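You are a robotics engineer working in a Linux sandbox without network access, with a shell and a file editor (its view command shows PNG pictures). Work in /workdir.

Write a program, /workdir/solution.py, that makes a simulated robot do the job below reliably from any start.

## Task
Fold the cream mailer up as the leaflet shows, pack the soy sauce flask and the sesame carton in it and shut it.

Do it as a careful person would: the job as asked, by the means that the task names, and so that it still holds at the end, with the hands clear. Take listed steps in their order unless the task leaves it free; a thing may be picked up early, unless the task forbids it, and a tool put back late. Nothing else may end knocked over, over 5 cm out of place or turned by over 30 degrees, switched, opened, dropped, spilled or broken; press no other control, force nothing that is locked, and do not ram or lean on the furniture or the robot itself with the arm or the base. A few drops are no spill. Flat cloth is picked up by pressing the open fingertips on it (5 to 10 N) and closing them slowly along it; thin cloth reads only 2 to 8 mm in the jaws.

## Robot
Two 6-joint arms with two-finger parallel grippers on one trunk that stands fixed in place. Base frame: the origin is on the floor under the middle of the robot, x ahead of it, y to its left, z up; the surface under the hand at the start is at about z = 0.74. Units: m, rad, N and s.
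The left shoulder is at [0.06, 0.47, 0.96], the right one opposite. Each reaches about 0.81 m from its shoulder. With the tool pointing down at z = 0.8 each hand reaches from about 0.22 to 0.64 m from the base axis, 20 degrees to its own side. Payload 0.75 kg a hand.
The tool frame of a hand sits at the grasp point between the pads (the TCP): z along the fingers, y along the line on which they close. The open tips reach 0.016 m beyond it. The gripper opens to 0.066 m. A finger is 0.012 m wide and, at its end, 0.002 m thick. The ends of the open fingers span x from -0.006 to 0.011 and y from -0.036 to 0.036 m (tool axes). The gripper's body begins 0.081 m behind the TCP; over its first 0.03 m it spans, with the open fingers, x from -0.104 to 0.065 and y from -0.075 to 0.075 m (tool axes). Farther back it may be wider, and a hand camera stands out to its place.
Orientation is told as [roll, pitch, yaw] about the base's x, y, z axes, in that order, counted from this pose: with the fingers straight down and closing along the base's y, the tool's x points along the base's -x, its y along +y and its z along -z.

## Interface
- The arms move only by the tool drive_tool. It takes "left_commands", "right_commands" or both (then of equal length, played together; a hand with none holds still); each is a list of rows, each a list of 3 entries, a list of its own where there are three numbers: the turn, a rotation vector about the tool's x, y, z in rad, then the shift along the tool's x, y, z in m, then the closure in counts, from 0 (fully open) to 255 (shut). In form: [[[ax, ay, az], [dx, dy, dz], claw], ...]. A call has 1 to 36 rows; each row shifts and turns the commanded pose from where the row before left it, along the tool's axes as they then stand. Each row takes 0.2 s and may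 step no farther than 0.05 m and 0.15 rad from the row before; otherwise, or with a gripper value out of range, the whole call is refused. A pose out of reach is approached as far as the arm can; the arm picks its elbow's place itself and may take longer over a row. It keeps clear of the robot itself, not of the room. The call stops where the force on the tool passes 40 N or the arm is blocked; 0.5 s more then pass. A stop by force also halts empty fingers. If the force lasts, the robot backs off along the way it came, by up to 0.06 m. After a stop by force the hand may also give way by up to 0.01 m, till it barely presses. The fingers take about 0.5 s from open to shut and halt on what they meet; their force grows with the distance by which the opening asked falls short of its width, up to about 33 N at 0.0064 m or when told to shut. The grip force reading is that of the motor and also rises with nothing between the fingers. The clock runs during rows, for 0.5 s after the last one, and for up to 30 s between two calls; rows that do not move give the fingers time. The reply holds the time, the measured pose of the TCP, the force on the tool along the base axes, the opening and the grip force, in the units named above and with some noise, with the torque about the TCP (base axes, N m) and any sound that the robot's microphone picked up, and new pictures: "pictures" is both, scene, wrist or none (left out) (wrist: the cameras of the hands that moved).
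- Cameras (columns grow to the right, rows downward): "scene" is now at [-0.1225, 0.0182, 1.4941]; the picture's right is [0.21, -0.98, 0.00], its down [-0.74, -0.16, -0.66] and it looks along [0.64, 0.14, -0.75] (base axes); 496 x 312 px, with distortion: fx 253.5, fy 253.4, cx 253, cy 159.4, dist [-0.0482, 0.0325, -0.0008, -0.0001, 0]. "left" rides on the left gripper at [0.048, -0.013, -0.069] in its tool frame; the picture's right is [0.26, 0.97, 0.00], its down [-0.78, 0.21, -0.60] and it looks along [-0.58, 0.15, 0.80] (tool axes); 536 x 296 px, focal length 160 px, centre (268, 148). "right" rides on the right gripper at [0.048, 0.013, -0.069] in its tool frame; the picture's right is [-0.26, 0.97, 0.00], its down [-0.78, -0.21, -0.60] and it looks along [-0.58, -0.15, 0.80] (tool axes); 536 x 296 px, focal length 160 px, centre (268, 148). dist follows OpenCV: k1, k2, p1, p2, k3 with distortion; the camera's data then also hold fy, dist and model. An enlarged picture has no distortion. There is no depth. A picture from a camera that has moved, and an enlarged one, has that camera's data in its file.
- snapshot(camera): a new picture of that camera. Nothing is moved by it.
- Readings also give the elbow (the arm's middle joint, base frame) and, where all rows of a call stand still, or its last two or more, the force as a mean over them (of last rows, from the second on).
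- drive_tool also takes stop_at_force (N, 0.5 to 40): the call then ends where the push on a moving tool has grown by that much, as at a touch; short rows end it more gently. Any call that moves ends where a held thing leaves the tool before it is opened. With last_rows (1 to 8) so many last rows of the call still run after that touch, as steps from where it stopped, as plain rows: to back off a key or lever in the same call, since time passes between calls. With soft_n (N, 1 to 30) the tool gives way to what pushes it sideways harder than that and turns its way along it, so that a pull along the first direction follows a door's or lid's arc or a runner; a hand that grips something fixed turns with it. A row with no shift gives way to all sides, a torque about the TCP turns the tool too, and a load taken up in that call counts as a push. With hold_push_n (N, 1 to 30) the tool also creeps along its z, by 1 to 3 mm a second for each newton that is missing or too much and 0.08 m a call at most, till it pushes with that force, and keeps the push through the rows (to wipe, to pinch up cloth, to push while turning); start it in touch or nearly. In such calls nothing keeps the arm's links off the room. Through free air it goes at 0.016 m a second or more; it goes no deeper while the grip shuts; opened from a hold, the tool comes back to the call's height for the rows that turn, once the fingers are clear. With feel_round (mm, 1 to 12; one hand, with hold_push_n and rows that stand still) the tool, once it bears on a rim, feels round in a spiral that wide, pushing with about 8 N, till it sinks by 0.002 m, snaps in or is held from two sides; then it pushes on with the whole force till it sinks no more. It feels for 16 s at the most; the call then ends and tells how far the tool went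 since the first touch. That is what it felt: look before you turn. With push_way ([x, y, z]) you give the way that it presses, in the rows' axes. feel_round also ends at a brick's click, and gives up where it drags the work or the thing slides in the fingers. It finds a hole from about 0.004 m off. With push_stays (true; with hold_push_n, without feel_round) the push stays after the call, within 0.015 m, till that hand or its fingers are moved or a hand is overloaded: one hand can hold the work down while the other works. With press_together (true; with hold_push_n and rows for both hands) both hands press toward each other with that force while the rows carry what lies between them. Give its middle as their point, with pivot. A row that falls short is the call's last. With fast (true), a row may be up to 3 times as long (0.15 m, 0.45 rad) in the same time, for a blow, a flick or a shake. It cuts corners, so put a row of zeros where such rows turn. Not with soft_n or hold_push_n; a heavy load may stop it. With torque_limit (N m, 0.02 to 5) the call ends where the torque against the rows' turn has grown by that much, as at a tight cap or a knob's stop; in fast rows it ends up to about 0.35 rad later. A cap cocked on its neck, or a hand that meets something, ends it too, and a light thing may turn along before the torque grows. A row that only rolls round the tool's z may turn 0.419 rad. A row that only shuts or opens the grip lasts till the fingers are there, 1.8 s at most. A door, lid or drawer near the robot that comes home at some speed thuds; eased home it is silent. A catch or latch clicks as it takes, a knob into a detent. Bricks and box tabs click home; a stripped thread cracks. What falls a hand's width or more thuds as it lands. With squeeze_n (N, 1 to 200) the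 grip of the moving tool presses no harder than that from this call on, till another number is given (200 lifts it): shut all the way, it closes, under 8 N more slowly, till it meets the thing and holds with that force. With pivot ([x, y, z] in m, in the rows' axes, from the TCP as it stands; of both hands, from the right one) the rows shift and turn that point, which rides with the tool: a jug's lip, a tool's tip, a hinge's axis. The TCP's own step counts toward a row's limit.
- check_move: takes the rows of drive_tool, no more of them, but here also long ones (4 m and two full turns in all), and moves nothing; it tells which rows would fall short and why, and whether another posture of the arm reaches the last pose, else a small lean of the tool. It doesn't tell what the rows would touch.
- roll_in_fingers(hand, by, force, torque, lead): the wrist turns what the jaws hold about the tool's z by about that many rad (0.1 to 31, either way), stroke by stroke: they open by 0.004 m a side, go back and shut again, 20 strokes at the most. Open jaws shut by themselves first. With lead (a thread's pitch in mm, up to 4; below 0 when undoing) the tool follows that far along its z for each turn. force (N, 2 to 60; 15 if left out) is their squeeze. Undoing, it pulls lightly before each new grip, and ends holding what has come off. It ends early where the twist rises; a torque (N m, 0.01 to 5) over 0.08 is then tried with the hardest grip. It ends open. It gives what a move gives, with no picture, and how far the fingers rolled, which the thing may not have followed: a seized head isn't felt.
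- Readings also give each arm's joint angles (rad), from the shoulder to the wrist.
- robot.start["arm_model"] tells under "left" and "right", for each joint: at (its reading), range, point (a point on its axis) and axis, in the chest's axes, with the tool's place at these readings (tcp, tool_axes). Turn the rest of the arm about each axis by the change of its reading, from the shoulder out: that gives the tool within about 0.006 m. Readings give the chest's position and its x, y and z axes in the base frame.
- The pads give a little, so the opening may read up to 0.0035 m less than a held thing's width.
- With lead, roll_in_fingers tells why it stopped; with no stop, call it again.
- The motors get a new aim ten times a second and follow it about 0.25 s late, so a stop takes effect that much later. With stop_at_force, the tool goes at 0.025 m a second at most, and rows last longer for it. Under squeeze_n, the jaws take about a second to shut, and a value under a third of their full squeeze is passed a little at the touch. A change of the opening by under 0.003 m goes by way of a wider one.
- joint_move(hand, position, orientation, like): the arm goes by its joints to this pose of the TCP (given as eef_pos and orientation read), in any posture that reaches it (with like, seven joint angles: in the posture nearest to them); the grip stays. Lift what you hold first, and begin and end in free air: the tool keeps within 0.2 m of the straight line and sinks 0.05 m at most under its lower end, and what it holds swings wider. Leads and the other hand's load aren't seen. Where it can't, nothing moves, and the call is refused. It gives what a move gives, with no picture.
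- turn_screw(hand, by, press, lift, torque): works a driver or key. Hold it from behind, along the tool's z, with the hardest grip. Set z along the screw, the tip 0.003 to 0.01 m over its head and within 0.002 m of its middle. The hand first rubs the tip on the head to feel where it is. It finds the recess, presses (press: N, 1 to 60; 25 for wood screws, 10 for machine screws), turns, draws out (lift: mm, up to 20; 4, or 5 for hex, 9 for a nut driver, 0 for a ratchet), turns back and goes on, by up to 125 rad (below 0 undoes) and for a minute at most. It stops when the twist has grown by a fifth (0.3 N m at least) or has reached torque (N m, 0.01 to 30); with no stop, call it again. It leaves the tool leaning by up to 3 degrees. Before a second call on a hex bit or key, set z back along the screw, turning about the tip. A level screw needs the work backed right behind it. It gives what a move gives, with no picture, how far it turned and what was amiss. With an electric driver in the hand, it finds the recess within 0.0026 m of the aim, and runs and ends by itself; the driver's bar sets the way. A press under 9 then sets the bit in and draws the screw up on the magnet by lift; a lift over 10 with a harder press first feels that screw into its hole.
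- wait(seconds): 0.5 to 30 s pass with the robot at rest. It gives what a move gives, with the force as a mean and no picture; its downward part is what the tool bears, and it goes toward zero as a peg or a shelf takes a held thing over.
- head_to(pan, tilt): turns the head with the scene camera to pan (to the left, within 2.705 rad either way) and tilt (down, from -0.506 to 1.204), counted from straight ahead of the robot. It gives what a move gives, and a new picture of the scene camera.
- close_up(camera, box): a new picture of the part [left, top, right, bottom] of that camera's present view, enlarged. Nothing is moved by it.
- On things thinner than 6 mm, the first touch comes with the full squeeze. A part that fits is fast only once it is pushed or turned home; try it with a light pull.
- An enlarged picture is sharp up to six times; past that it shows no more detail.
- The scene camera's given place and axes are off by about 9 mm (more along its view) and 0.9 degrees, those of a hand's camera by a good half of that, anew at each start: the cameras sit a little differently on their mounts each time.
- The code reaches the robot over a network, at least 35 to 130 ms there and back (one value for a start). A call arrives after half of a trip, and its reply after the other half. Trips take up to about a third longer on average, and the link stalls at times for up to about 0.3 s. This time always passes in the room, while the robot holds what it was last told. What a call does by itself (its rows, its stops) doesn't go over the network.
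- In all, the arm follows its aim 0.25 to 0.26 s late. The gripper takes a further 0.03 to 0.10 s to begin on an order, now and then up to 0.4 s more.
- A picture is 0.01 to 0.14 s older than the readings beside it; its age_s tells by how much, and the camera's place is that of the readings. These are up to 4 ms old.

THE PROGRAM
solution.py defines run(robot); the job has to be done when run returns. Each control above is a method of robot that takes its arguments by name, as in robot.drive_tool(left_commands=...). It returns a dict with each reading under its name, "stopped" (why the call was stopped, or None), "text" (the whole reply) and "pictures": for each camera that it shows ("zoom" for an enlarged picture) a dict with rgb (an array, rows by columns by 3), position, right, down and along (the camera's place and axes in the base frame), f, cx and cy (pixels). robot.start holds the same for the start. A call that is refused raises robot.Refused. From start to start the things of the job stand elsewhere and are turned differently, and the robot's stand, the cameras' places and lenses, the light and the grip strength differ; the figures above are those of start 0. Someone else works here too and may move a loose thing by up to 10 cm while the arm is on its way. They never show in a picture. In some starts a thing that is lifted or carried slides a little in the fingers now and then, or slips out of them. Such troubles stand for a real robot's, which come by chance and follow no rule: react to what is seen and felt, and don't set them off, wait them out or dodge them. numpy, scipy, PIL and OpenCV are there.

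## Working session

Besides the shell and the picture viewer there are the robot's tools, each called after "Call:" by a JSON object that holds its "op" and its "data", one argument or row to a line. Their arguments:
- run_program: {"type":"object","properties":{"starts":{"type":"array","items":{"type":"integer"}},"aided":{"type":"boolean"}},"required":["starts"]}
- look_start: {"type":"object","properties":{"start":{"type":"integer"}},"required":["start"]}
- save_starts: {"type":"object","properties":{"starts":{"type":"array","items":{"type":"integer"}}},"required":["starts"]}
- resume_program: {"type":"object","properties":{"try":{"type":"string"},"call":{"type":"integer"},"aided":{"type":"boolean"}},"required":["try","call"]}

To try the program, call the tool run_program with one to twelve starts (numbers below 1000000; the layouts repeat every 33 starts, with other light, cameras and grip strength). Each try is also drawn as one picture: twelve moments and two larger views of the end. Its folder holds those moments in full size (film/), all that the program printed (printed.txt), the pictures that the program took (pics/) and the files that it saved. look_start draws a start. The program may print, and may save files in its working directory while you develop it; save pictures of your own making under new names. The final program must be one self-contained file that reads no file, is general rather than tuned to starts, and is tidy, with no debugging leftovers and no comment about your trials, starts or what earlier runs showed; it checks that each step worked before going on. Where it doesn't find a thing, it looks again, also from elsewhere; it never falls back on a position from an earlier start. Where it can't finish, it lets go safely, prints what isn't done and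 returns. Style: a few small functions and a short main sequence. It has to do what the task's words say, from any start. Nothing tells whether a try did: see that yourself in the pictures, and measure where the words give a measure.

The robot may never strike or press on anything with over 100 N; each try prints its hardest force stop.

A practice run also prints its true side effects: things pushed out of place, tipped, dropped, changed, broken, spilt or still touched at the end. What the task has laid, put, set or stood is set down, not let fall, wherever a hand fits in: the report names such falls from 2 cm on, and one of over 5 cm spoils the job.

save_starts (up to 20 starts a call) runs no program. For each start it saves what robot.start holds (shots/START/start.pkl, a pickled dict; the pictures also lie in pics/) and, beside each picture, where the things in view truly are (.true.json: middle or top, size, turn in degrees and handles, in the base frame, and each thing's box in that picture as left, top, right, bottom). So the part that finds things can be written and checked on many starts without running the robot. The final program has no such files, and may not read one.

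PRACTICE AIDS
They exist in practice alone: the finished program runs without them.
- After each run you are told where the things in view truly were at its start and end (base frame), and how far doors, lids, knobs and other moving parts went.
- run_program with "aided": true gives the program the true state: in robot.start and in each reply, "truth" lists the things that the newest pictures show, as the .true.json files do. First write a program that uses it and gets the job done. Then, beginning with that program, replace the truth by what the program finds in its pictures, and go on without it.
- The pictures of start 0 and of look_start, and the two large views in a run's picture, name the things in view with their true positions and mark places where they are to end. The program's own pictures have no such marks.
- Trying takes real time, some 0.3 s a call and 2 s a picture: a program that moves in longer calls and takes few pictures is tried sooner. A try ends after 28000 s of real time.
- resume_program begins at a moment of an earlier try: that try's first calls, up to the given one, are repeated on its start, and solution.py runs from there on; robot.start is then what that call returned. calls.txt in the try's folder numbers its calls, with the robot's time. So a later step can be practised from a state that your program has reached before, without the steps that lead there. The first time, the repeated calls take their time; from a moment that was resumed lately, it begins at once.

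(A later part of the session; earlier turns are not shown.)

View /tmp/a.png

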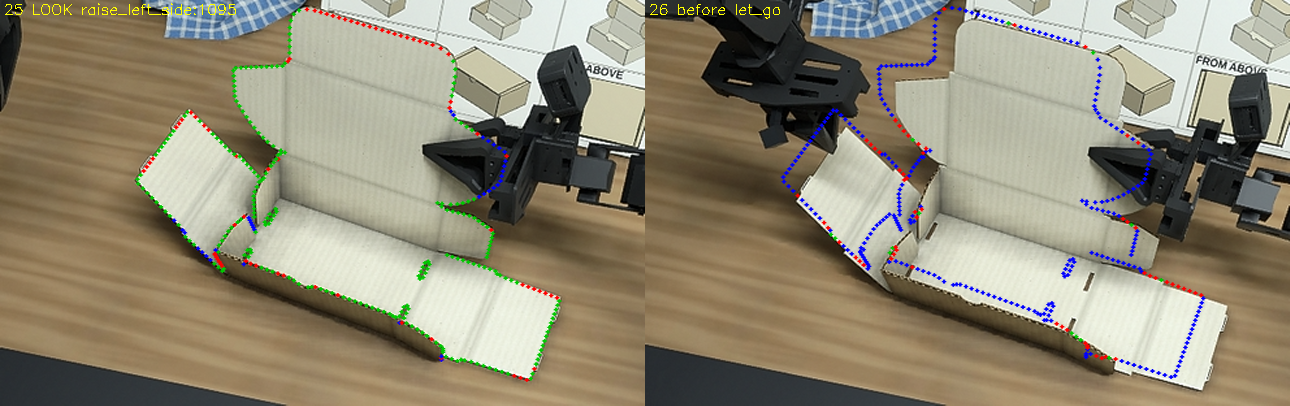

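```bash
cd /workdir; ls; cat build.sh; wc -l dev/*.py
```

```text
build.sh
dev
mont.py
p.sh
pics
runs
shots
solution.py
start0
v.py
#!/bin/bash
# ./build.sh [dbg.py]
cd /workdir/dev; cat head.py model.py vision.py track.py goods.py arm.py calib.py fold.py pack.py plan.py main.py "$@" > ../solution.py
  1205 dev/aided_056.py
    48 dev/an2.py
   290 dev/arm.py
    37 dev/base.py
     3 dev/blob.py
    80 dev/calib.py
   108 dev/dbg.py
    66 dev/dry.py
     8 dev/e1.py
    30 dev/e2.py
    30 dev/e3.py
    25 dev/e4.py
    41 dev/fit0.py
   356 dev/fold.py
    62 dev/geo.py
    94 dev/goods.py
   106 dev/head.py
     3 dev/lib.py
    43 dev/main.py
    25 dev/maps.py
    76 dev/model.py
   183 dev/pack.py
    85 dev/plan.py
  1617 dev/sol_062_dbg.py
     5 dev/tools.py
   149 dev/track.py
    59 dev/tv.py
    95 dev/vision.py
    23 dev/w1.py
  4952 total
```

```bash
cd /workdir; cat dev/fold.py
```

```text
# ---------------------------------------------------------------- the front and back walls

def hover(rig, box, arm, place, opening):
    """Bring the hand to this place by the mailer, and follow the mailer if it was moved meanwhile. Returns the mailer's pose."""
    for _ in range(3):
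        M = box.pose
        rig.move({arm: [at(M @ place, opening)]})
        if gap(M, box.look())[0] < 0.005:
            break
    return box.pose


def straddle(x, edge, opening, tilt):
    """The upright hand with its outer fingertip at a left ear's edge; a tilt above 0 turns both about the ear's crease."""
    dip, rise = np.radians(min(tilt, 0)), np.radians(max(tilt, 0))
    inner = (x, edge - opening - EAR_ROOT, max(CARD, -opening * np.sin(dip)))
    return frame(rx(rise), (0, EAR_ROOT, 0)) @ frame(rx(dip), inner) @ tool((0, opening / 2, 0), -UP, -AHEAD)


def raise_ear(rig, box, end, dip):
    """Press on a flat left ear with one finger, squeeze its edge with the other and tilt it up. Tells whether it came along."""
    arm, x = rig.left, ENDS[end] * 0.09
    start = straddle(x, EAR_TIP + 0.003, OPEN, dip)
    M = hover(rig, box, arm, shifted(start, 0.07 * UP), OPEN)
    off = rig.touch(arm, M @ start, [M @ shifted(start, 0.07 * UP)])
    M = shifted(M, off - 0.5 * M[:3, 1] * (off @ M[:3, 1]))
    rig.move({arm: [at(press=10), at(press=18)]})
    dip -= np.clip(np.degrees(np.arcsin(arm.pose[2, 1])) - dip, -1, 1)
    bite = [(0, 0.0625), (0, 0.059), (0, 0.056), (0, 0.056), (0.9, 0.052), (1.8, 0.048), (1.8, 0.048)]
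    rig.move({arm: [at(M @ straddle(x, EAR_TIP, opening, dip + more), opening) for more, opening in bite]})
    rig.move({arm: [M @ straddle(x, EAR_TIP, 0.048, tilt) for tilt in np.linspace(3, 54, 9)] + [at(press=14)] + [at()] * 6})
    caught = arm.width > 0.0483
    loose = M @ straddle(x, EAR_TIP + OPEN - 0.048, OPEN, 54)
    rig.move({arm: [at(loose, press=0), at(opening=OPEN), backed(loose, 0.02), shifted(M @ straddle(x, EAR_TIP + 0.02, OPEN, 18), 0.07 * UP)]})
    box.expect({f'left {end} ear': 25 * caught})
    box.look()
    return caught


def ear_grip(end, wall):
    """The left hand's pose on the left ear of the front or back wall, with the wall raised by this angle."""
    name, sign, slant = f'left {end} ear', ENDS[end], np.radians(40)
    ear = np.interp(wall, (0, 30, 90, 150, 170), (47, 38, 3, -17, -35))
    grip = tool((sign * 0.096, 0.128, CARD / 2), (-sign * np.sin(slant), -np.cos(slant), 0), sign * AHEAD)
    return folded({end: wall, name: ear})[name] @ grip


def take_ear(rig, box, grip):
    """Come in level, one finger under the raised ear, and pinch it. Tells whether it is in the jaws."""
    M = box.pose
    outside = M @ shifted(grip, 0.045 * LEFT)
    rig.move({rig.left: [at(shifted(outside, 0.05 * UP), 0.05), shifted(outside, 0.01 * UP), outside, M @ grip]})
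    rig.move({rig.left: PINCH})
    if rig.left.width > PINCHED:
        return True
    leave_ear(rig, M)
    box.look()
    return False


def leave_ear(rig, M):
    outside = shifted(rig.left.aim, 0.045 * M[:3, 1])
    rig.move({rig.left: [at(opening=0.045), outside, shifted(outside, 0.04 * UP)]})


def draw_blank(rig, box, stage):
    """Till the mailer lies well for this stage, draw it along with the left fingertips pressed on its left side panel."""
    arm, grip = rig.left, tool((0.04, 0.205, CARD), lean(22, -120), -LEFT)
    for _ in range(4):
        M = box.pose
        goal = M if stage.ease(M) > 0.08 else stage.better(M, (0.06, -0.06, 0), (0, 1, 1))
        if stage.cost(M) - stage.cost(goal) < 0.05:
            return
        off = rig.touch(arm, M @ grip, [at(shifted(M @ grip, 0.1 * UP), SHUT)])
        rig.move({arm: [at(press=8)] + [shifted(between(M, goal, t) @ grip, off) for t in np.linspace(0.125, 1, 8)] + [at(press=3), at(press=0)]})
        rig.move({arm: [shifted(arm.aim, 0.1 * UP)]})
        box.expect(pose=goal)
        box.look()


def take_wall_by_ear(rig, box, end, stage):
    """The ear is tried for after it came up, and after every second time that it did not seem to."""
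    if box[end] > 10:
        return take_ear(rig, box, ear_grip(end, box[end]))
    for count, dip in enumerate((-2.4, -3.1, -1.7, -2.4, -3.8, -1.0)):
        draw_blank(rig, box, stage)
        if (raise_ear(rig, box, end, dip) or count % 2) and take_ear(rig, box, ear_grip(end, 0)):
            return True
    return False


def raise_wall(rig, box, end, stage, onward):
    """Fold the front or back wall up by its left ear, far enough for it to stay, and take the mailer to the next stage's place meanwhile."""
    arm, goal = rig.left, onward.place
    box.look(end)
    require(take_wall_by_ear(rig, box, end, stage), f'the {end} wall could not be taken by its ear')
    walls = [wall for wall in np.r_[10, 20:80:3, np.linspace(80, 165, 15)] if wall > box[end] + 5]
    rig.move({arm: [onward.approach(box.pose, np.interp(wall, (20, 80), (0, 1))) @ ear_grip(end, wall) for wall in walls]})
    box.expect({'back': 80, end: 86, f'left {end} ear': 3, f'right {end} ear': -10}, goal)
    rig.wait(12)
    rig.move({arm: [goal @ ear_grip(end, wall) for wall in np.linspace(157, 92, 8)]})
    leave_ear(rig, goal)
    box.look(end)
    require(box[end] > 81, f'the {end} wall does not stand')


# ---------------------------------------------------------------- the ears

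PANEL_HOLD = tool((0, -0.19, CARD), lean(22, 90), -LEFT)


def hold_panel(rig, box):
    """The right hand presses the flat right side panel on the table."""
    rig.touch(rig.right, hover(rig, box, rig.right, shifted(PANEL_HOLD, 0.1 * UP), OPEN) @ PANEL_HOLD)
    rig.move({rig.right: [at(press=20)]})
    return box.look()


def leave_panel(rig):
    rig.move({rig.right: [at(press=0), shifted(rig.right.aim, 0.05 * UP), shifted(rig.right.aim, 0.13 * UP - 0.17 * LEFT)]})


def ear_push(side, end, wall, angle):
    """The pose of the shut fingertips behind an ear that stands at this angle."""
    s, name = SIDES[side], f'{side} {end} ear'
    radius = np.interp(angle, (-28, 90), (0.046, 0.038))
    bearing = np.interp(angle, (0, 155), (93, 76) if end == 'back' else (80, 97))
    point = apply(folded({end: wall, name: angle})[name], (ENDS[end] * 0.083, s * (EAR_ROOT + radius), -0.004))
    return tool(point, lean(57, -s * bearing), -AHEAD)


def fold_ear(rig, arm, M, end, wall):
    """Push an ear in far past the right angle, and hold it there till its crease has set."""
    def push(angle, out=0.0, up=0.0):
        return M @ shifted(ear_push(arm.name, end, wall, angle), (0, arm.side * out, up))

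    rig.move({arm: [at(push(-28, 0.04, 0.07), SHUT), push(-28, 0.03, 0.01), push(-28)] + [push(angle) for angle in range(-10, 156, 15)]})
    rig.wait(7)
    rig.move({arm: [push(angle) for angle in (140, 120, 95, 70)] + [push(70, 0.05, 0.07)]})


def check_ear(box, side, end, held=False):
    ear = f'{side} {end} ear'
    box.expect({ear: 90})
    box.look(ear, held=held)
    require(box[ear] > 78, f'the {ear} is not folded in')


def fold_left_ears(rig, box, stage):
    box.look()
    draw_blank(rig, box, stage)
    hold_panel(rig, box)
    for end, wall in (('back', 76), ('front', 78)):
        fold_ear(rig, rig.left, box.pose, end, wall)
        box.expect({end: 74})
        check_ear(box, 'left', end)
    leave_panel(rig)


# ---------------------------------------------------------------- the side walls

TILT, SLANT, LIFT = 10, 14, 0.11


def lid_grip(side, wall, lid):
    s = SIDES[side]
    return folded({'back': wall, 'lid': lid})['lid'] @ tool((0.19, s * 0.064, CARD / 2), (-0.17, -s, 0), s * AHEAD)


def take_lid(rig, box, arm, wall):
    """Pinch the lid from the side, over its wing. Returns the mailer's pose."""
    grip = lid_grip(arm.name, wall, 0)
    M = hover(rig, box, arm, shifted(backed(grip, 0.11), 0.03 * UP), OPEN)
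    rig.move({arm: [M @ backed(grip, 0.09), M @ grip, *PINCH]})
    require(arm.width > PINCHED, 'the lid is not in the jaws')
    return M


def leave_lid(arm):
    return [at(press=0), at(opening=0.04), at(), backed(arm.aim, 0.11)]


def tilted(M, degrees):
    """The mailer tipped on its right ears."""
    pivot, R = np.array([0, -0.13, 0]), rx(np.radians(degrees))
    return M @ frame(R, pivot - R @ pivot)


def panel_grip(outer, top, inner):
    """The left hand's pose on the left side panel's end."""
    slant = np.radians(SLANT)
    grip = tool((-0.018, 0.208, CARD / 2), (np.sin(slant), -np.cos(slant), 0), -AHEAD)
    return folded({'left outer': outer, 'left top': top, 'left inner': inner})['left inner'] @ grip


def raise_left_side(rig, box):
    """The right hand tips the mailer by its lid, so that the left one can take the side panel and bend it up."""
    L, R = rig.arms
    box.look('left outer')
    wall = box['back']
    M = take_lid(rig, box, R, wall)
    rig.move({R: [at(press=6)] + [M @ lid_grip('right', wall + t * (90 - wall), -12 * t) for t in (0.33, 0.67, 1)]})
    box.expect({'back': 80})
    M = box.look(held=True)
    hold, outer = np.linalg.inv(M) @ R.aim, box.bend('left outer')
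    rig.move({R: [at(press=0)] + [tilted(M, angle) @ hold for angle in (3, 6, TILT, TILT, TILT)]})
    grip = tilted(M, TILT) @ panel_grip(outer, 0, 20)
    outside = shifted(grip, 0.06 * M[:3, 1] - 0.005 * UP)
    rig.move({L: [at(shifted(outside, 0.07 * UP), OPEN), outside, shifted(grip, -0.005 * UP), at(grip, SHUT), at(), at()]})
    require(L.width > PINCHED, 'the left side panel is not in the jaws')
    steps = [(t, tilted(M, TILT * min(1, 1.6 * (1 - t)))) for t in np.linspace(0.1, 1, 10)]
    rig.move({R: [T @ hold for _, T in steps] + [at(press=7)],
              L: [T @ panel_grip(outer + (90 - outer) * t, 8 * t, 20 - 8 * t) for t, T in steps]})
    slid = shifted(M, -0.014 * M[:3, 0])
    rig.move({R: [slid @ lid_grip('right', wall, -12) for wall in (97, 104)] + [at()] * 6})
    rig.move({R: [at(slid @ lid_grip('right', 86, 0), press=0)]})
    rig.move({R: leave_lid(R)})
    rig.move({L: [M @ panel_grip(outer, 3, 7) for outer in (78, 68, 58, 48)] + [at(opening=0.04)]})
    rig.move({L: [backed(L.aim, 0.05)]})
    box.expect({'back': 86, 'front': 80, 'left outer': 47}, slid)
    box.look('left outer')
    require(box['left outer'] > 35 and box['back'] > 82.5, 'the left side does not stay up')


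def nudge_front(rig, box):
    """Push the front wall upright."""
    def tips(x, z):
        return box.pose @ tool((x, 0.05, z), lean(20, -90), -AHEAD)

    rig.move({rig.left: [at(tips(-0.105, 0.13), SHUT), tips(-0.105, 0.05), tips(-0.085, 0.048), tips(-0.066, 0.048), at(), at()]})
    rig.move({rig.left: [tips(-0.08, 0.05), tips(-0.09, 0.06), tips(-0.09, 0.13)]})
    box.expect({'front': 87})
    box.look()
    require(box['front'] > 82, 'the front wall leans out')


def roll_grip(M, side, outer, fold):
    """The hand at a side panel whose outer wall is raised, and inner wall folded, by these angles.

    At first the shut fingers bear the panel from below; in the end the jaws sit astride its top."""
    s, depth = SIDES[side], 0.035
    panels = folded({side + ' outer': outer, side + ' top': fold / 2, side + ' inner': fold / 2})
    slope = np.radians(max(outer + fold, 55))
    a = apply(panels[side + ' outer'], (-0.026, s * (0.1653 - depth), 0))
    b = apply(panels[side + ' inner'], (-0.026, s * 0.2362, 0)) - (0.064 - depth) * np.array([0, s * np.cos(slope), np.sin(slope)])
    tilt, opening = np.radians(np.interp(outer, (45, 80), (57, 65))), np.interp(outer, (40, 78), (SHUT, OPEN))
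    if fold > 45:
        tilt, opening = min(np.arctan2(b[2] - a[2], s * (a[1] - b[1])), tilt), min(np.linalg.norm(b - a), OPEN)
    return at(M @ frame(rx(-s * tilt), b) @ tool((0, s * opening / 2, 0), lean(SLANT, 0), -AHEAD), opening)


def wall_grip(M, side, opening, height, tilt=0):
    """The jaws astride a side wall, with the outer fingertip on it at this height."""
    s = SIDES[side]
    hand = tool((0, -s * opening / 2, 0), lean(SLANT, 0), -AHEAD)
    return at(M @ frame(rx(-s * np.radians(tilt)), (-0.016, s * 0.1, height)) @ hand, opening)


def get_under(rig, arm, M, outer):
    under, out = roll_grip(M, arm.name, outer, 0.3 * outer)[0], arm.side * M[:3, 1]
    rig.move({arm: [at(shifted(under, 0.065 * out + 0.07 * UP), SHUT), shifted(under, 0.065 * out), under]})


def roll(rig, box, arm, M):
    """Stand the outer wall up, roll the inner wall over the ears, and work it down till both tabs have clicked."""
    def astride(*grip):
        return wall_grip(M, side, *grip)

    side, clicks = arm.name, rig.clicks
    rig.move({arm: [roll_grip(M, side, *angles) for angles in [(45, 14), (55, 18), (66, 22), (78, 27), (88, 35)] +
                    [(91, fold) for fold in (50, 62, 74, 86, 95)] + [(89, fold) for fold in range(105, 146, 10)]]})
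    rig.move({arm: [astride(*grip) for grip in ((0.042, 0.036, 8), (0.04, 0.02), (0.03, 0.02), (0.03, 0.02), (0.023, 0.021),
                                                (0.019, 0.023), (0.016, 0.026), (0.0125, 0.028))]})
    for opening in (0.009, 0.008, 0.009, 0.007, 0.009, 0.006):
        rig.move({arm: [at(opening=opening), at(), at()]})
        if arm.width > 0.0115:
            rig.move({arm: [astride(opening, 0.036), at()]})
        rig.move({arm: [astride(opening, 0.022), astride(opening, 0.016), at(press=7), at(press=13), at()]})
        rig.move({arm: [at(opening=0.0125, press=0), at()]})
        if rig.clicks >= clicks + 2:
            box.expect({side + ' outer': 90, side + ' top': 83, side + ' inner': 97, side + ' back ear': 90, side + ' front ear': 90}, lock=True)
            return box.expect({'front': 85, 'back': 85.5}, M)
        rig.move({arm: [astride(0.0125, 0.03)]})
    box.expect({side + ' outer': 55, side + ' top': 45, side + ' inner': 55})
    raise Failed(f'the {side} tabs did not click home')


def roll_left_side(rig, box):
    L, R = rig.arms
    box.look('left outer')
    hold_panel(rig, box)
    nudge_front(rig, box)
    get_under(rig, L, box.pose, 30)
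    roll(rig, box, L, box.pose)
    rig.move({L: withdraw(L, 0.03)[:3]})
    leave_panel(rig)


def take_wall(rig, box):
    """The left hand grips the finished left wall. Returns its pose on the mailer."""
    arm = rig.left
    grip = wall_grip(np.eye(4), 'left', 0.0125, 0.026)[0]
    M = hover(rig, box, arm, backed(grip, 0.075), 0.034)
    rig.move({arm: [M @ grip, at(opening=0.0125), *PINCH]})
    require(0.006 < arm.width < 0.013, 'the left wall is not in the jaws')
    arm.aim = arm.pose
    return np.linalg.inv(box.look(held=True)) @ arm.aim


def fold_right_ears(rig, box, hold, goal):
    """Lift the mailer to where the right hand reaches its ears, fold them, and set it down with its side panel on that hand."""
    def borne():
        require(L.width > 0.006, 'the mailer slipped')
        return L.pose @ np.linalg.inv(hold)

    L, R = rig.arms
    L.rest = goal @ hold
    rig.move({L: [shifted(box.pose, LIFT * UP) @ hold, shifted(goal, LIFT * UP) @ hold]})
    for end in ENDS:
        if box[f'right {end} ear'] < 78:
            fold_ear(rig, R, borne(), end, 85)
            box.expect(pose=borne())
            check_ear(box, 'right', end, held=True)
    get_under(rig, R, borne(), -5)
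    steps = [(t, shifted(goal, (1 - t) * LIFT * UP)) for t in np.linspace(1 / 6, 1, 6)]
    rig.move({L: [T @ hold for _, T in steps] + [at(press=10)], R: [roll_grip(T, 'right', 42 * t, 13 * t) for t, T in steps]})
    L.rest = None
    box.expect(pose=levelled(borne()))


def roll_right_side(rig, box, goal):
    L, R = rig.arms
    box.expect(pose=levelled(box.pose))
    box.look('right outer')
    hold = take_wall(rig, box)
    if box['right outer'] < 35:
        fold_right_ears(rig, box, hold, goal)
    else:
        rig.move({L: [at(press=10)]})
        get_under(rig, R, box.pose, 30)
    roll(rig, box, R, box.pose)
    rig.move({arm: withdraw(arm, 0.03) for arm in rig.arms})
    box.expect({'back': 86.5}, lock=True)
    box.expect({'lid': 0})
    box.look()


def bring_box(rig, box, stage):
    """Unless the open box stands well for this stage, slide it there by its left wall."""
    if stage.ease(box.look()) < 0.07:
        hold = take_wall(rig, box)
        goal = stage.better(box.pose)
        rig.move({rig.left: [between(box.pose, goal, t) @ hold for t in np.linspace(0.2, 1, 5)]})
        rig.move({rig.left: withdraw(rig.left, 0.03)})
        box.expect(pose=goal)
```

```bash
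cd /workdir; cat dev/head.py dev/model.py dev/arm.py
```

```text
import itertools
import re

import cv2
import numpy as np
from scipy.optimize import least_squares
from scipy.spatial.transform import Rotation

TABLE = 0.74
AHEAD, LEFT, UP = np.eye(3)
DOWN = np.diag([-1.0, 1.0, -1.0])
SIDES = {'left': 1, 'right': -1}
ENDS = {'back': 1, 'front': -1}


class Failed(Exception):
    """A step did not work."""


def require(condition, trouble):
    if not condition:
        raise Failed(trouble)


# ---------------------------------------------------------------- geometry

def unit(v):
    v = np.asarray(v, float)
    return v / np.linalg.norm(v)


def turn(rotvec):
    return cv2.Rodrigues(np.asarray(rotvec, float))[0]


def rotvec(R):
    return Rotation.from_matrix(R).as_rotvec()


def rx(a):
    c, s = np.cos(a), np.sin(a)
    return np.array([[1, 0, 0], [0, c, -s], [0, s, c]])


def ry(a):
    c, s = np.cos(a), np.sin(a)
    return np.array([[c, 0, s], [0, 1, 0], [-s, 0, c]])


def rz(a):
    c, s = np.cos(a), np.sin(a)
    return np.array([[c, -s, 0], [s, c, 0], [0, 0, 1]])


def frame(R=np.eye(3), p=(0, 0, 0)):
    T = np.eye(4)
    T[:3, :3], T[:3, 3] = R, p
    return T


def apply(T, points):
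    return np.asarray(points, float) @ T[:3, :3].T + T[:3, 3]


def planar(x, y, heading):
    return frame(rz(heading), (x, y, TABLE))


def heading_of(T):
    return np.arctan2(T[1, 0], T[0, 0])


def levelled(T):
    """The pose set down on the table."""
    return planar(*T[:2, 3], heading_of(T))


def tool(p, along, camera_side):
    """Fingertip pose at p: the fingers point `along`, the hand's camera lies toward `camera_side`."""
    z = unit(along)
    x = unit(camera_side - z * np.dot(camera_side, z))
    return frame(np.column_stack([x, np.cross(z, x), z]), p)


def shifted(T, by):
    return frame(T[:3, :3], T[:3, 3] + by)


def backed(T, distance):
    return shifted(T, -distance * T[:3, 2])


def between(A, B, t):
    R = A[:3, :3] @ turn(t * rotvec(A[:3, :3].T @ B[:3, :3]))
    return frame(R, A[:3, 3] + t * (B[:3, 3] - A[:3, 3]))


def gap(A, B):
    return np.linalg.norm(A[:3, 3] - B[:3, 3]), np.linalg.norm(rotvec(A[:3, :3].T @ B[:3, :3]))


def lean(degrees, toward):
    """A direction that leans this far from straight down, toward the given bearing (degrees)."""
    a, b = np.radians(degrees), np.radians(toward)
    return np.array([np.sin(a) * np.cos(b), np.sin(a) * np.sin(b), -np.cos(a)])


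# ---------------------------------------------------------------- the mailer
# Its frame: origin on the table under the floor's middle, x toward the lid, y to the left, z up.

def mirrored(outline):
    return [(x, -y) for x, y in reversed(outline)]


def whole(half):
    return half + mirrored(half)


def make_panels():
    """name: (parent, a point on the crease, the crease's axis, outline in the flat blank)"""
    ear = [(0.0622, 0.095), (0.0622, 0.145), (0.0664, 0.1494), (0.1074, 0.1494), (0.1216, 0.1246), (0.1234, 0.095)]
    panels = {
        'floor': (None, (0, 0), (1, 0), whole([(-0.059, 0.0982), (0.059, 0.0982)])),
        'front': ('floor', (-0.059, 0), (0, 1),
                  whole([(-0.1146, 0.002), (-0.118, 0.008), (-0.1254, 0.011), (-0.1254, 0.095), (-0.059, 0.095)])),
        'back': ('floor', (0.059, 0), (0, -1), whole([(0.059, 0.095), (0.1259, 0.095)])),
        'lid': ('back', (0.1259, 0), (0, -1), whole([(0.1259, 0.087), (0.2406, 0.087)])),
        'flap': ('lid', (0.2406, 0), (0, -1), whole([(0.2406, 0.0822), (0.2806, 0.0822), (0.2886, 0.0802), (0.295, 0.076),
                                                     (0.2994, 0.0698), (0.3016, 0.0602)])),
    }
    for side, s in SIDES.items():
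        for name, parent, y, outline in (
            ('front ear', 'front', 0.095, [(-x, y) for x, y in reversed(ear)]),
            ('back ear', 'back', 0.095, ear),
            ('outer', 'floor', 0.0982, [(-0.0595, 0.0982), (-0.0603, 0.1653), (0.0603, 0.1653), (0.0595, 0.0982)]),
            ('top', side + ' outer', 0.1653, [(-0.0559, 0.1653), (-0.0558, 0.1722), (0.0558, 0.1722), (0.0559, 0.1653)]),
            ('inner', side + ' top', 0.1722, [(-0.0558, 0.1722), (-0.0532, 0.2362), (0.0532, 0.2362), (0.0558, 0.1722)]),
            ('wing', 'lid', 0.087, [(0.1292, 0.087), (0.1306, 0.0966), (0.134, 0.105), (0.141, 0.1154), (0.151, 0.1256),
                                    (0.1674, 0.138), (0.1776, 0.1446), (0.214, 0.1446), (0.2346, 0.087)]),
        ):
            panels[f'{side} {name}'] = parent, (0, s * y), (s, 0), outline if s > 0 else mirrored(outline)
    return panels


def within(outline, point):
    return cv2.pointPolygonTest(np.float32(outline) * 1000, tuple(1000.0 * np.asarray(point)), False) >= 0


def rectangle(x0, y0, x1, y1):
    return [(x0, y1), (x1, y1), (x1, y0), (x0, y0)]


def around(loop, step=0.006):
    """Points along a clockwise outline, each with its outward normal."""
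    loop = np.array(loop)
    for a, b in zip(loop, np.roll(loop, -1, 0)):
        length = np.linalg.norm(b - a)
        count = int(length / step + 0.3)
        for t in (np.arange(count) + 0.5) / max(count, 1):
            yield a + t * (b - a), np.array([a[1] - b[1], b[0] - a[0]]) / length


def is_card(point):
    return any(within(panel[3], point) for panel in PANELS.values()) and not any(within(slot, point) for slot in SLOTS)


CARD, EAR_ROOT, EAR_TIP = 0.003, 0.095, 0.1494
PANELS = make_panels()
SLOTS = [rectangle(x - 0.0125, y - 0.0026, x + 0.0125, y + 0.0026) for x in (-0.031, 0.031) for y in (-0.0916, 0.0916)]
EDGES = ([(name, *edge) for name, panel in PANELS.items() for edge in around(panel[3])] +
         [('floor', point, -normal) for slot in SLOTS for point, normal in around(slot)])
RIM = [(name, point, normal) for name, point, normal in EDGES if not is_card(point + 0.004 * normal)]


def folded(angles):
    """For each panel, the transform from the flat blank to where it is with the creases at these angles (degrees)."""
    frames = {None: np.eye(4)}
    for name, (parent, point, axis, _) in PANELS.items():
        R, p = turn(np.radians(angles.get(name, 0)) * np.array([*axis, 0])), np.array([*point, CARD / 2])
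        frames[name] = frames[parent] @ frame(R, p - R @ p)
    return frames


# ---------------------------------------------------------------- arms

TIP = 0.016
WRIST_TO_TIP = 0.1997 + TIP
UPPER, UPPER_BEND, FOREARM = np.hypot(0.3, 0.05955), np.arctan2(0.05955, 0.3), 0.3
FLANGE = np.array([[0, 0, 1], [0, 1, 0], [-1, 0, 0.0]])
LOW = np.array([-3.0, -1.78, 0.06, -3.0, -1.80, -3.0])
HIGH = np.array([3.0, 1.19, 3.07, 3.0, 2.16, 3.0])
FRICTION = np.radians([0.1, 0.8, 0.5, 0.25, 0.2, 0.3])
SAG = np.radians([0.0, 0.15, 0.11, 0.7, 0.7, 0.0])
OPEN, SHUT = 0.066, 0.0
HAND = np.array([*itertools.product((-0.028, 0.028), (-0.075, 0.075), (-0.097, -0.125)),
                 *itertools.product((-0.104,), (-0.024, 0.024), (-0.1, -0.15)),
                 *itertools.product((0.065,), (-0.03, 0.03), (-0.083, -0.115))])
PLATFORM = np.array([0.19, 0.84])       # the robot's body reaches this far ahead and this high


def forward(shoulder, q):
    """Fingertip pose, elbow and wrist for the joint angles q."""
    R1 = rz(q[0]) @ ry(q[1])
    R2 = R1 @ ry(q[2] - np.pi / 2)
    elbow = shoulder + R1 @ (0.05955, 0, 0.3)
    wrist = elbow + R2[:, 0] * FOREARM
    R = R2 @ rx(q[3]) @ ry(q[4]) @ rx(q[5]) @ FLANGE
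    return frame(R, wrist + R[:, 2] * WRIST_TO_TIP), elbow, wrist


def inverse(shoulder, T):
    """The postures that give the fingertip pose T, joint limits aside."""
    d = T[:3, 3] - T[:3, 2] * WRIST_TO_TIP - shoulder
    span = np.linalg.norm(d)
    if span > UPPER + FOREARM - 0.004:
        return []
    q0 = np.arctan2(d[1], d[0])
    lift = np.arctan2(d[2], np.hypot(d[0], d[1])) + np.arccos((UPPER ** 2 + span ** 2 - FOREARM ** 2) / (2 * UPPER * span))
    bend = np.pi - np.arccos((UPPER ** 2 + FOREARM ** 2 - span ** 2) / (2 * UPPER * FOREARM))
    q1 = np.pi / 2 - lift - UPPER_BEND
    q2 = bend - lift + np.pi / 2 - q1
    M = (rz(q0) @ ry(q1 + q2 - np.pi / 2)).T @ T[:3, :3] @ FLANGE.T
    pitch = np.arccos(np.clip(M[0, 0], -1, 1))
    return [np.array([q0, q1, q2, np.arctan2(s * M[1, 0], -s * M[2, 0]), s * pitch, np.arctan2(s * M[0, 1], s * M[0, 2])])
            for s in (1, -1)]


def gravity(q, press=0.0):
    """The torque on each joint from the arm's weight, and from pressing down with the fingertips."""
    T, elbow, wrist = forward(np.zeros(3), q)
    across, along = rz(q[0])[:, 1], unit(wrist - elbow)
    load = -press / 9.81
    hand = 0.81 * (T[:3, :3] @ (-0.018, 0, 0.095)) + load * (T[:3, 3] - wrist)
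    fore = 0.73 * 0.185 * along + (0.81 + load) * (wrist - elbow) + hand
    upper = (0.79 * 0.65 + 1.54 + load) * elbow + fore
    pitch_axis = turn(along * q[3]) @ across
    return -9.81 * np.array([0] + [axis @ np.cross(m, UP) for axis, m in
                                   ((across, upper), (across, fore), (along, hand), (pitch_axis, hand))] + [0])


class Arm:
    """One arm with its calibration, its last readings and its standing command."""

    def __init__(self, name, reading):
        self.name, self.side = name, SIDES[name]
        self.shoulder = np.array([0.06, 0.47 * self.side, 0.96])
        self.signs = np.array([-self.side, 1, 1, -self.side, 1, -self.side])
        self.errors = np.zeros(15)      # joint zeros, shoulder shift, camera shift, camera turn
        self.opening, self.press, self.bias = OPEN, 0.0, 0.0
        self.rest = None                # while it bears something: the pose in which that is set down
        self.read(reading)
        T = forward(self.shoulder, self.q)[0]
        self.mount = np.linalg.inv(T) @ Camera(reading['pictures'][name]).pose
        self.command = self.q.copy()
        self.lead = np.zeros(6)
        self.aim = self.pose

    def read(self, reading):
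        self.q = np.delete(reading[self.name + '_joint angles'], 2) * self.signs
        tcp = frame(Rotation.from_euler('xyz', reading[self.name + '_orientation']).as_matrix() @ DOWN, reading[self.name + '_eef_pos'])
        exact = inverse(self.shoulder, shifted(tcp, tcp[:3, 2] * TIP))
        if exact and abs(self.q[4]) > 0.15:
            self.q = min(exact, key=lambda q: np.abs(q - self.q).max())
        self.width = reading[self.name + '_grip_width']

    def pose_at(self, q, errors=None):
        errors = self.errors if errors is None else errors
        return forward(self.shoulder + errors[6:9], q + errors[:6])[0]

    def camera_at(self, q, errors=None):
        errors = self.errors if errors is None else errors
        return self.pose_at(q, errors) @ self.mount @ frame(turn(errors[12:]), errors[9:12])

    @property
    def pose(self):
        return self.pose_at(self.q)

    def postures(self, T):
        """The readings, within the joints' limits, at which the fingertips are truly at T."""
        found = [q - self.errors[:6] for q in inverse(self.shoulder + self.errors[6:9], T)]
        return [q for q in found if np.all(q > LOW) and np.all(q < HIGH)]

    def posture(self, T):
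        found = [q for q in self.postures(T) if q[4] > 0]
        require(found, f'the {self.name} arm cannot reach {T[:3, 3].round(3)}')
        return found[0]

    def ease(self, T):
        """How far T is from the end of the arm's reach and the robot's body (in dm), and from the joints' limits and a straight wrist (in rad)."""
        room = 10 * (apply(T, HAND)[:, ::2] - PLATFORM).max(1).min()
        reach = 10 * (UPPER + FOREARM - 0.005 - np.linalg.norm(T[:3, 3] - T[:3, 2] * WRIST_TO_TIP - self.shoulder - self.errors[6:9]))
        postures = [q - self.errors[:6] for q in inverse(self.shoulder + self.errors[6:9], T)[:1]]
        return min([room, reach] + [min(*(q - LOW), *(HIGH - q), q[4] - 0.15) for q in postures])

    def tcp(self, q):
        T = forward(self.shoulder, q)[0]
        return shifted(T, -TIP * T[:3, 2])

    def line(self, pose=None, opening=None, press=None):
        """The way from the present aim to a new one, as a function of 0..1. Wide turns follow the joints."""
        A, v, a = self.aim, self.opening, self.press
        B, w, b = (old if new is None else new for old, new in zip((A, v, a), (pose, opening, press)))
        first = self.posture(A)
        last = self.posture(B)

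        def point(t):
            T = between(A, B, t)
            if gap(A, B)[1] > 0.6:
                T[:3, :3] = self.pose_at(first + t * (last - first))[:3, :3]
            return T, v + t * (w - v), a + t * (b - a)
        return point

    def target(self, T, opening, press):
        """The command that takes the fingertips on to T, leading each joint by its friction and its load."""
        last, q = self.posture(self.aim), self.posture(T)
        require(np.abs(q - last).max() < 1.5, f'the {self.name} wrist would have to flip')
        free = np.array([1, not press, not press, 1, 1, 1])
        self.lead = np.clip(self.lead + 4 * free * (q - last), -FRICTION, FRICTION)
        self.aim, self.opening, self.press = T, opening, press
        return q + self.lead - SAG * gravity(q, press) + (self.bias, 0, 0, 0, 0, 0), opening

    def row(self, command, opening):
        step = np.linalg.inv(self.tcp(self.command)) @ self.tcp(command)
        self.command = command
        return [rotvec(step[:3, :3]).tolist(), step[:3, 3].tolist(), round(255 * (1 - opening / OPEN))]


def at(pose=None, opening=None, press=None):
    """A way point; what is left out stays as it is."""
    return pose, opening, press


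PINCH, PINCHED = [at(opening=SHUT), at(), at()], 0.0012


class Rig:
    """Both arms and the cameras."""

    def __init__(self, robot):
        self.robot = robot
        self.left, self.right = Arm('left', robot.start), Arm('right', robot.start)
        self.arms = (self.left, self.right)
        self.scene = Camera(robot.start['pictures']['scene'])
        self.clicks = 0

    def note(self, reply):
        self.clicks += ' '.join(re.findall('heard:.*', reply['text'])).count('click')
        for arm in self.arms:
            arm.read(reply)
        return reply

    def wait(self, seconds):
        self.note(self.robot.wait(seconds=seconds))

    def view(self):
        """A new picture of the scene camera."""
        return Camera(self.robot.snapshot(camera='scene')['pictures']['scene'], self.scene.pose)

    def hand_view(self, arm):
        return Camera(self.robot.snapshot(camera=arm.name)['pictures'][arm.name], arm.camera_at(arm.q))

    def zoom(self, points, margin=4):
        """An enlarged picture of the points, by the scene camera."""
        wide, pixels = self.scene, self.scene.project(points)
        low, high = pixels.min(0) - margin, pixels.max(0) + margin
        size = np.minimum(wide.size * max(((high - low) / wide.size).max(), 1 / 6), wide.size)
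        low = np.clip((low + high - size) / 2, 0, wide.size - size)
        return Camera(self.robot.close_up(camera='scene', box=np.r_[low, low + size].astype(int).tolist())['pictures']['zoom'], wide.pose)

    def turn_head(self, point):
        d = point - self.scene.pose[:3, 3]
        reply = self.robot.head_to(pan=float(np.arctan2(d[1], d[0])), tilt=float(min(np.arctan2(-d[2], np.hypot(d[0], d[1])), 1.2)))
        self.scene = Camera(reply['pictures']['scene'])

    def jump(self, arm, T):
        """Go by the joints, through free air."""
        require(arm.postures(T), f'the {arm.name} arm cannot reach {T[:3, 3].round(3)}')
        q = max(arm.postures(T), key=lambda q: q[4])
        arm.lead = FRICTION * np.sign(q - arm.q)
        command = q + arm.lead - SAG * gravity(q)
        tcp = arm.tcp(command)
        reply = self.note(self.robot.joint_move(hand=arm.name, position=tcp[:3, 3].tolist(),
                                                orientation=Rotation.from_matrix(tcp[:3, :3] @ DOWN).as_euler('xyz').tolist(),
                                                like=np.insert(command * arm.signs, 2, 0).tolist()))
        arm.command, arm.aim = command, T
        if reply['stopped']:
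            self.slacken()
            raise Failed('a move was stopped: ' + reply['stopped'])

    def slacken(self):
        """Any stop leaves both arms commanded to where they are."""
        for arm in self.arms:
            arm.command = arm.q - SAG * gravity(arm.q)

    def play(self, targets):
        """Send the arms' commands. Where it stops merely because a grip has run empty, the move is taken up again."""
        while any(targets.values()):
            rows = {arm.name + '_commands': [arm.row(*t) for t in some[:36]] for arm, some in targets.items()}
            reply = self.note(self.robot.drive_tool(**rows))
            stopped = ' '.join(re.findall('.*out of reach.*', reply['text'])) or reply['stopped']
            if not stopped:
                targets = {arm: some[36:] for arm, some in targets.items()}
                continue
            count, row = max(map(len, targets.values())), re.search(r'row (\d+)', stopped)
            targets = {arm: targets.get(arm, [(arm.command, arm.opening)] * count)[int(row[1]) - 1 if row else 0:] for arm in self.arms}
            self.slacken()
            for arm, some in targets.items():
                command, opening = some[0]
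                some[:0] = [(arm.command + t * (command - arm.command), opening) for t in (1 / 3, 2 / 3)]
            if 'left the tool' not in stopped:
                for arm, some in targets.items():
                    arm.opening, arm.press = some[0][1], 0.0
                raise Failed('a move was stopped: ' + stopped)

    def move(self, paths, step=0.025):
        """Take each arm through its way points, in step with the other."""
        rows = {arm: [] for arm in paths}
        for leg in range(max(len(path) for path in paths.values())):
            lines, count = {}, 1
            for arm, path in paths.items():
                point = path[leg] if leg < len(path) else at()
                lines[arm] = arm.line(*point) if isinstance(point, tuple) else arm.line(point)
                samples = [lines[arm](t) for t in np.linspace(0, 1, 7)]
                for (A, _, a), (B, _, b) in zip(samples, samples[1:]):
                    count = max(count, int(np.ceil(6 * np.max(np.r_[gap(A, B), abs(b - a)] / (step, 0.125, 8.1)))))
            for arm, line in lines.items():
                rows[arm] += [arm.target(*line(t)) for t in np.arange(1, count + 1) / count]
        self.play(rows)

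    def insist(self, arm, path):
        """Push through the way points one by one, making up for the soft waist joint's give."""
        for point in path:
            self.move({arm: [point]})
            arm.bias += np.clip(1.2 * (arm.posture(arm.aim)[0] - arm.q[0]), -0.03, 0.03)
            arm.bias = np.clip(arm.bias, -0.075, 0.075)

    def touch(self, arm, T, way=()):
        """Set the fingertips down gently at T. Returns how far from T they came to rest."""
        self.move({arm: [*way] + [shifted(T, height * UP) for height in (0.016, 0.007, 0.003, 0.001)] + [at(T, press=2)]})
        offset = arm.pose[:3, 3] - T[:3, 3]
        arm.aim = shifted(T, offset)
        return offset


def park(rig, arm):
    rig.jump(arm, tool((0.30, 0.45 * arm.side, 1.0), -UP, -AHEAD))


def withdraw(arm, opening):
    """The way points on which a hand lets go and leaves the work."""
    return [at(opening=opening, press=0), at(), backed(arm.aim, 0.075), shifted(arm.aim, (-0.02, 0.2 * arm.side, 0.13))]


def let_go(rig):
    """From any state: set down what is borne, open the hands and take them away."""
    for arm in rig.arms:
        arm.aim, arm.bias = arm.pose, 0.0
    for arm in sorted(rig.arms, key=lambda arm: arm.rest is not None):
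        if arm.rest is not None and arm.width > PINCHED:
            high = max(arm.aim[2, 3], arm.rest[2, 3] + 0.09)
            try_move(rig, arm, [shifted(T, (high - T[2, 3]) * UP) for T in (arm.aim, arm.rest)] + [arm.rest])
        arm.rest = None
        for point in withdraw(arm, min(arm.width + 0.025, OPEN)):
            try_move(rig, arm, [point])
        park(rig, arm)


def try_move(rig, arm, path):
    try:
        rig.move({arm: path})
    except (Failed, rig.robot.Refused):
        arm.aim = arm.pose
```

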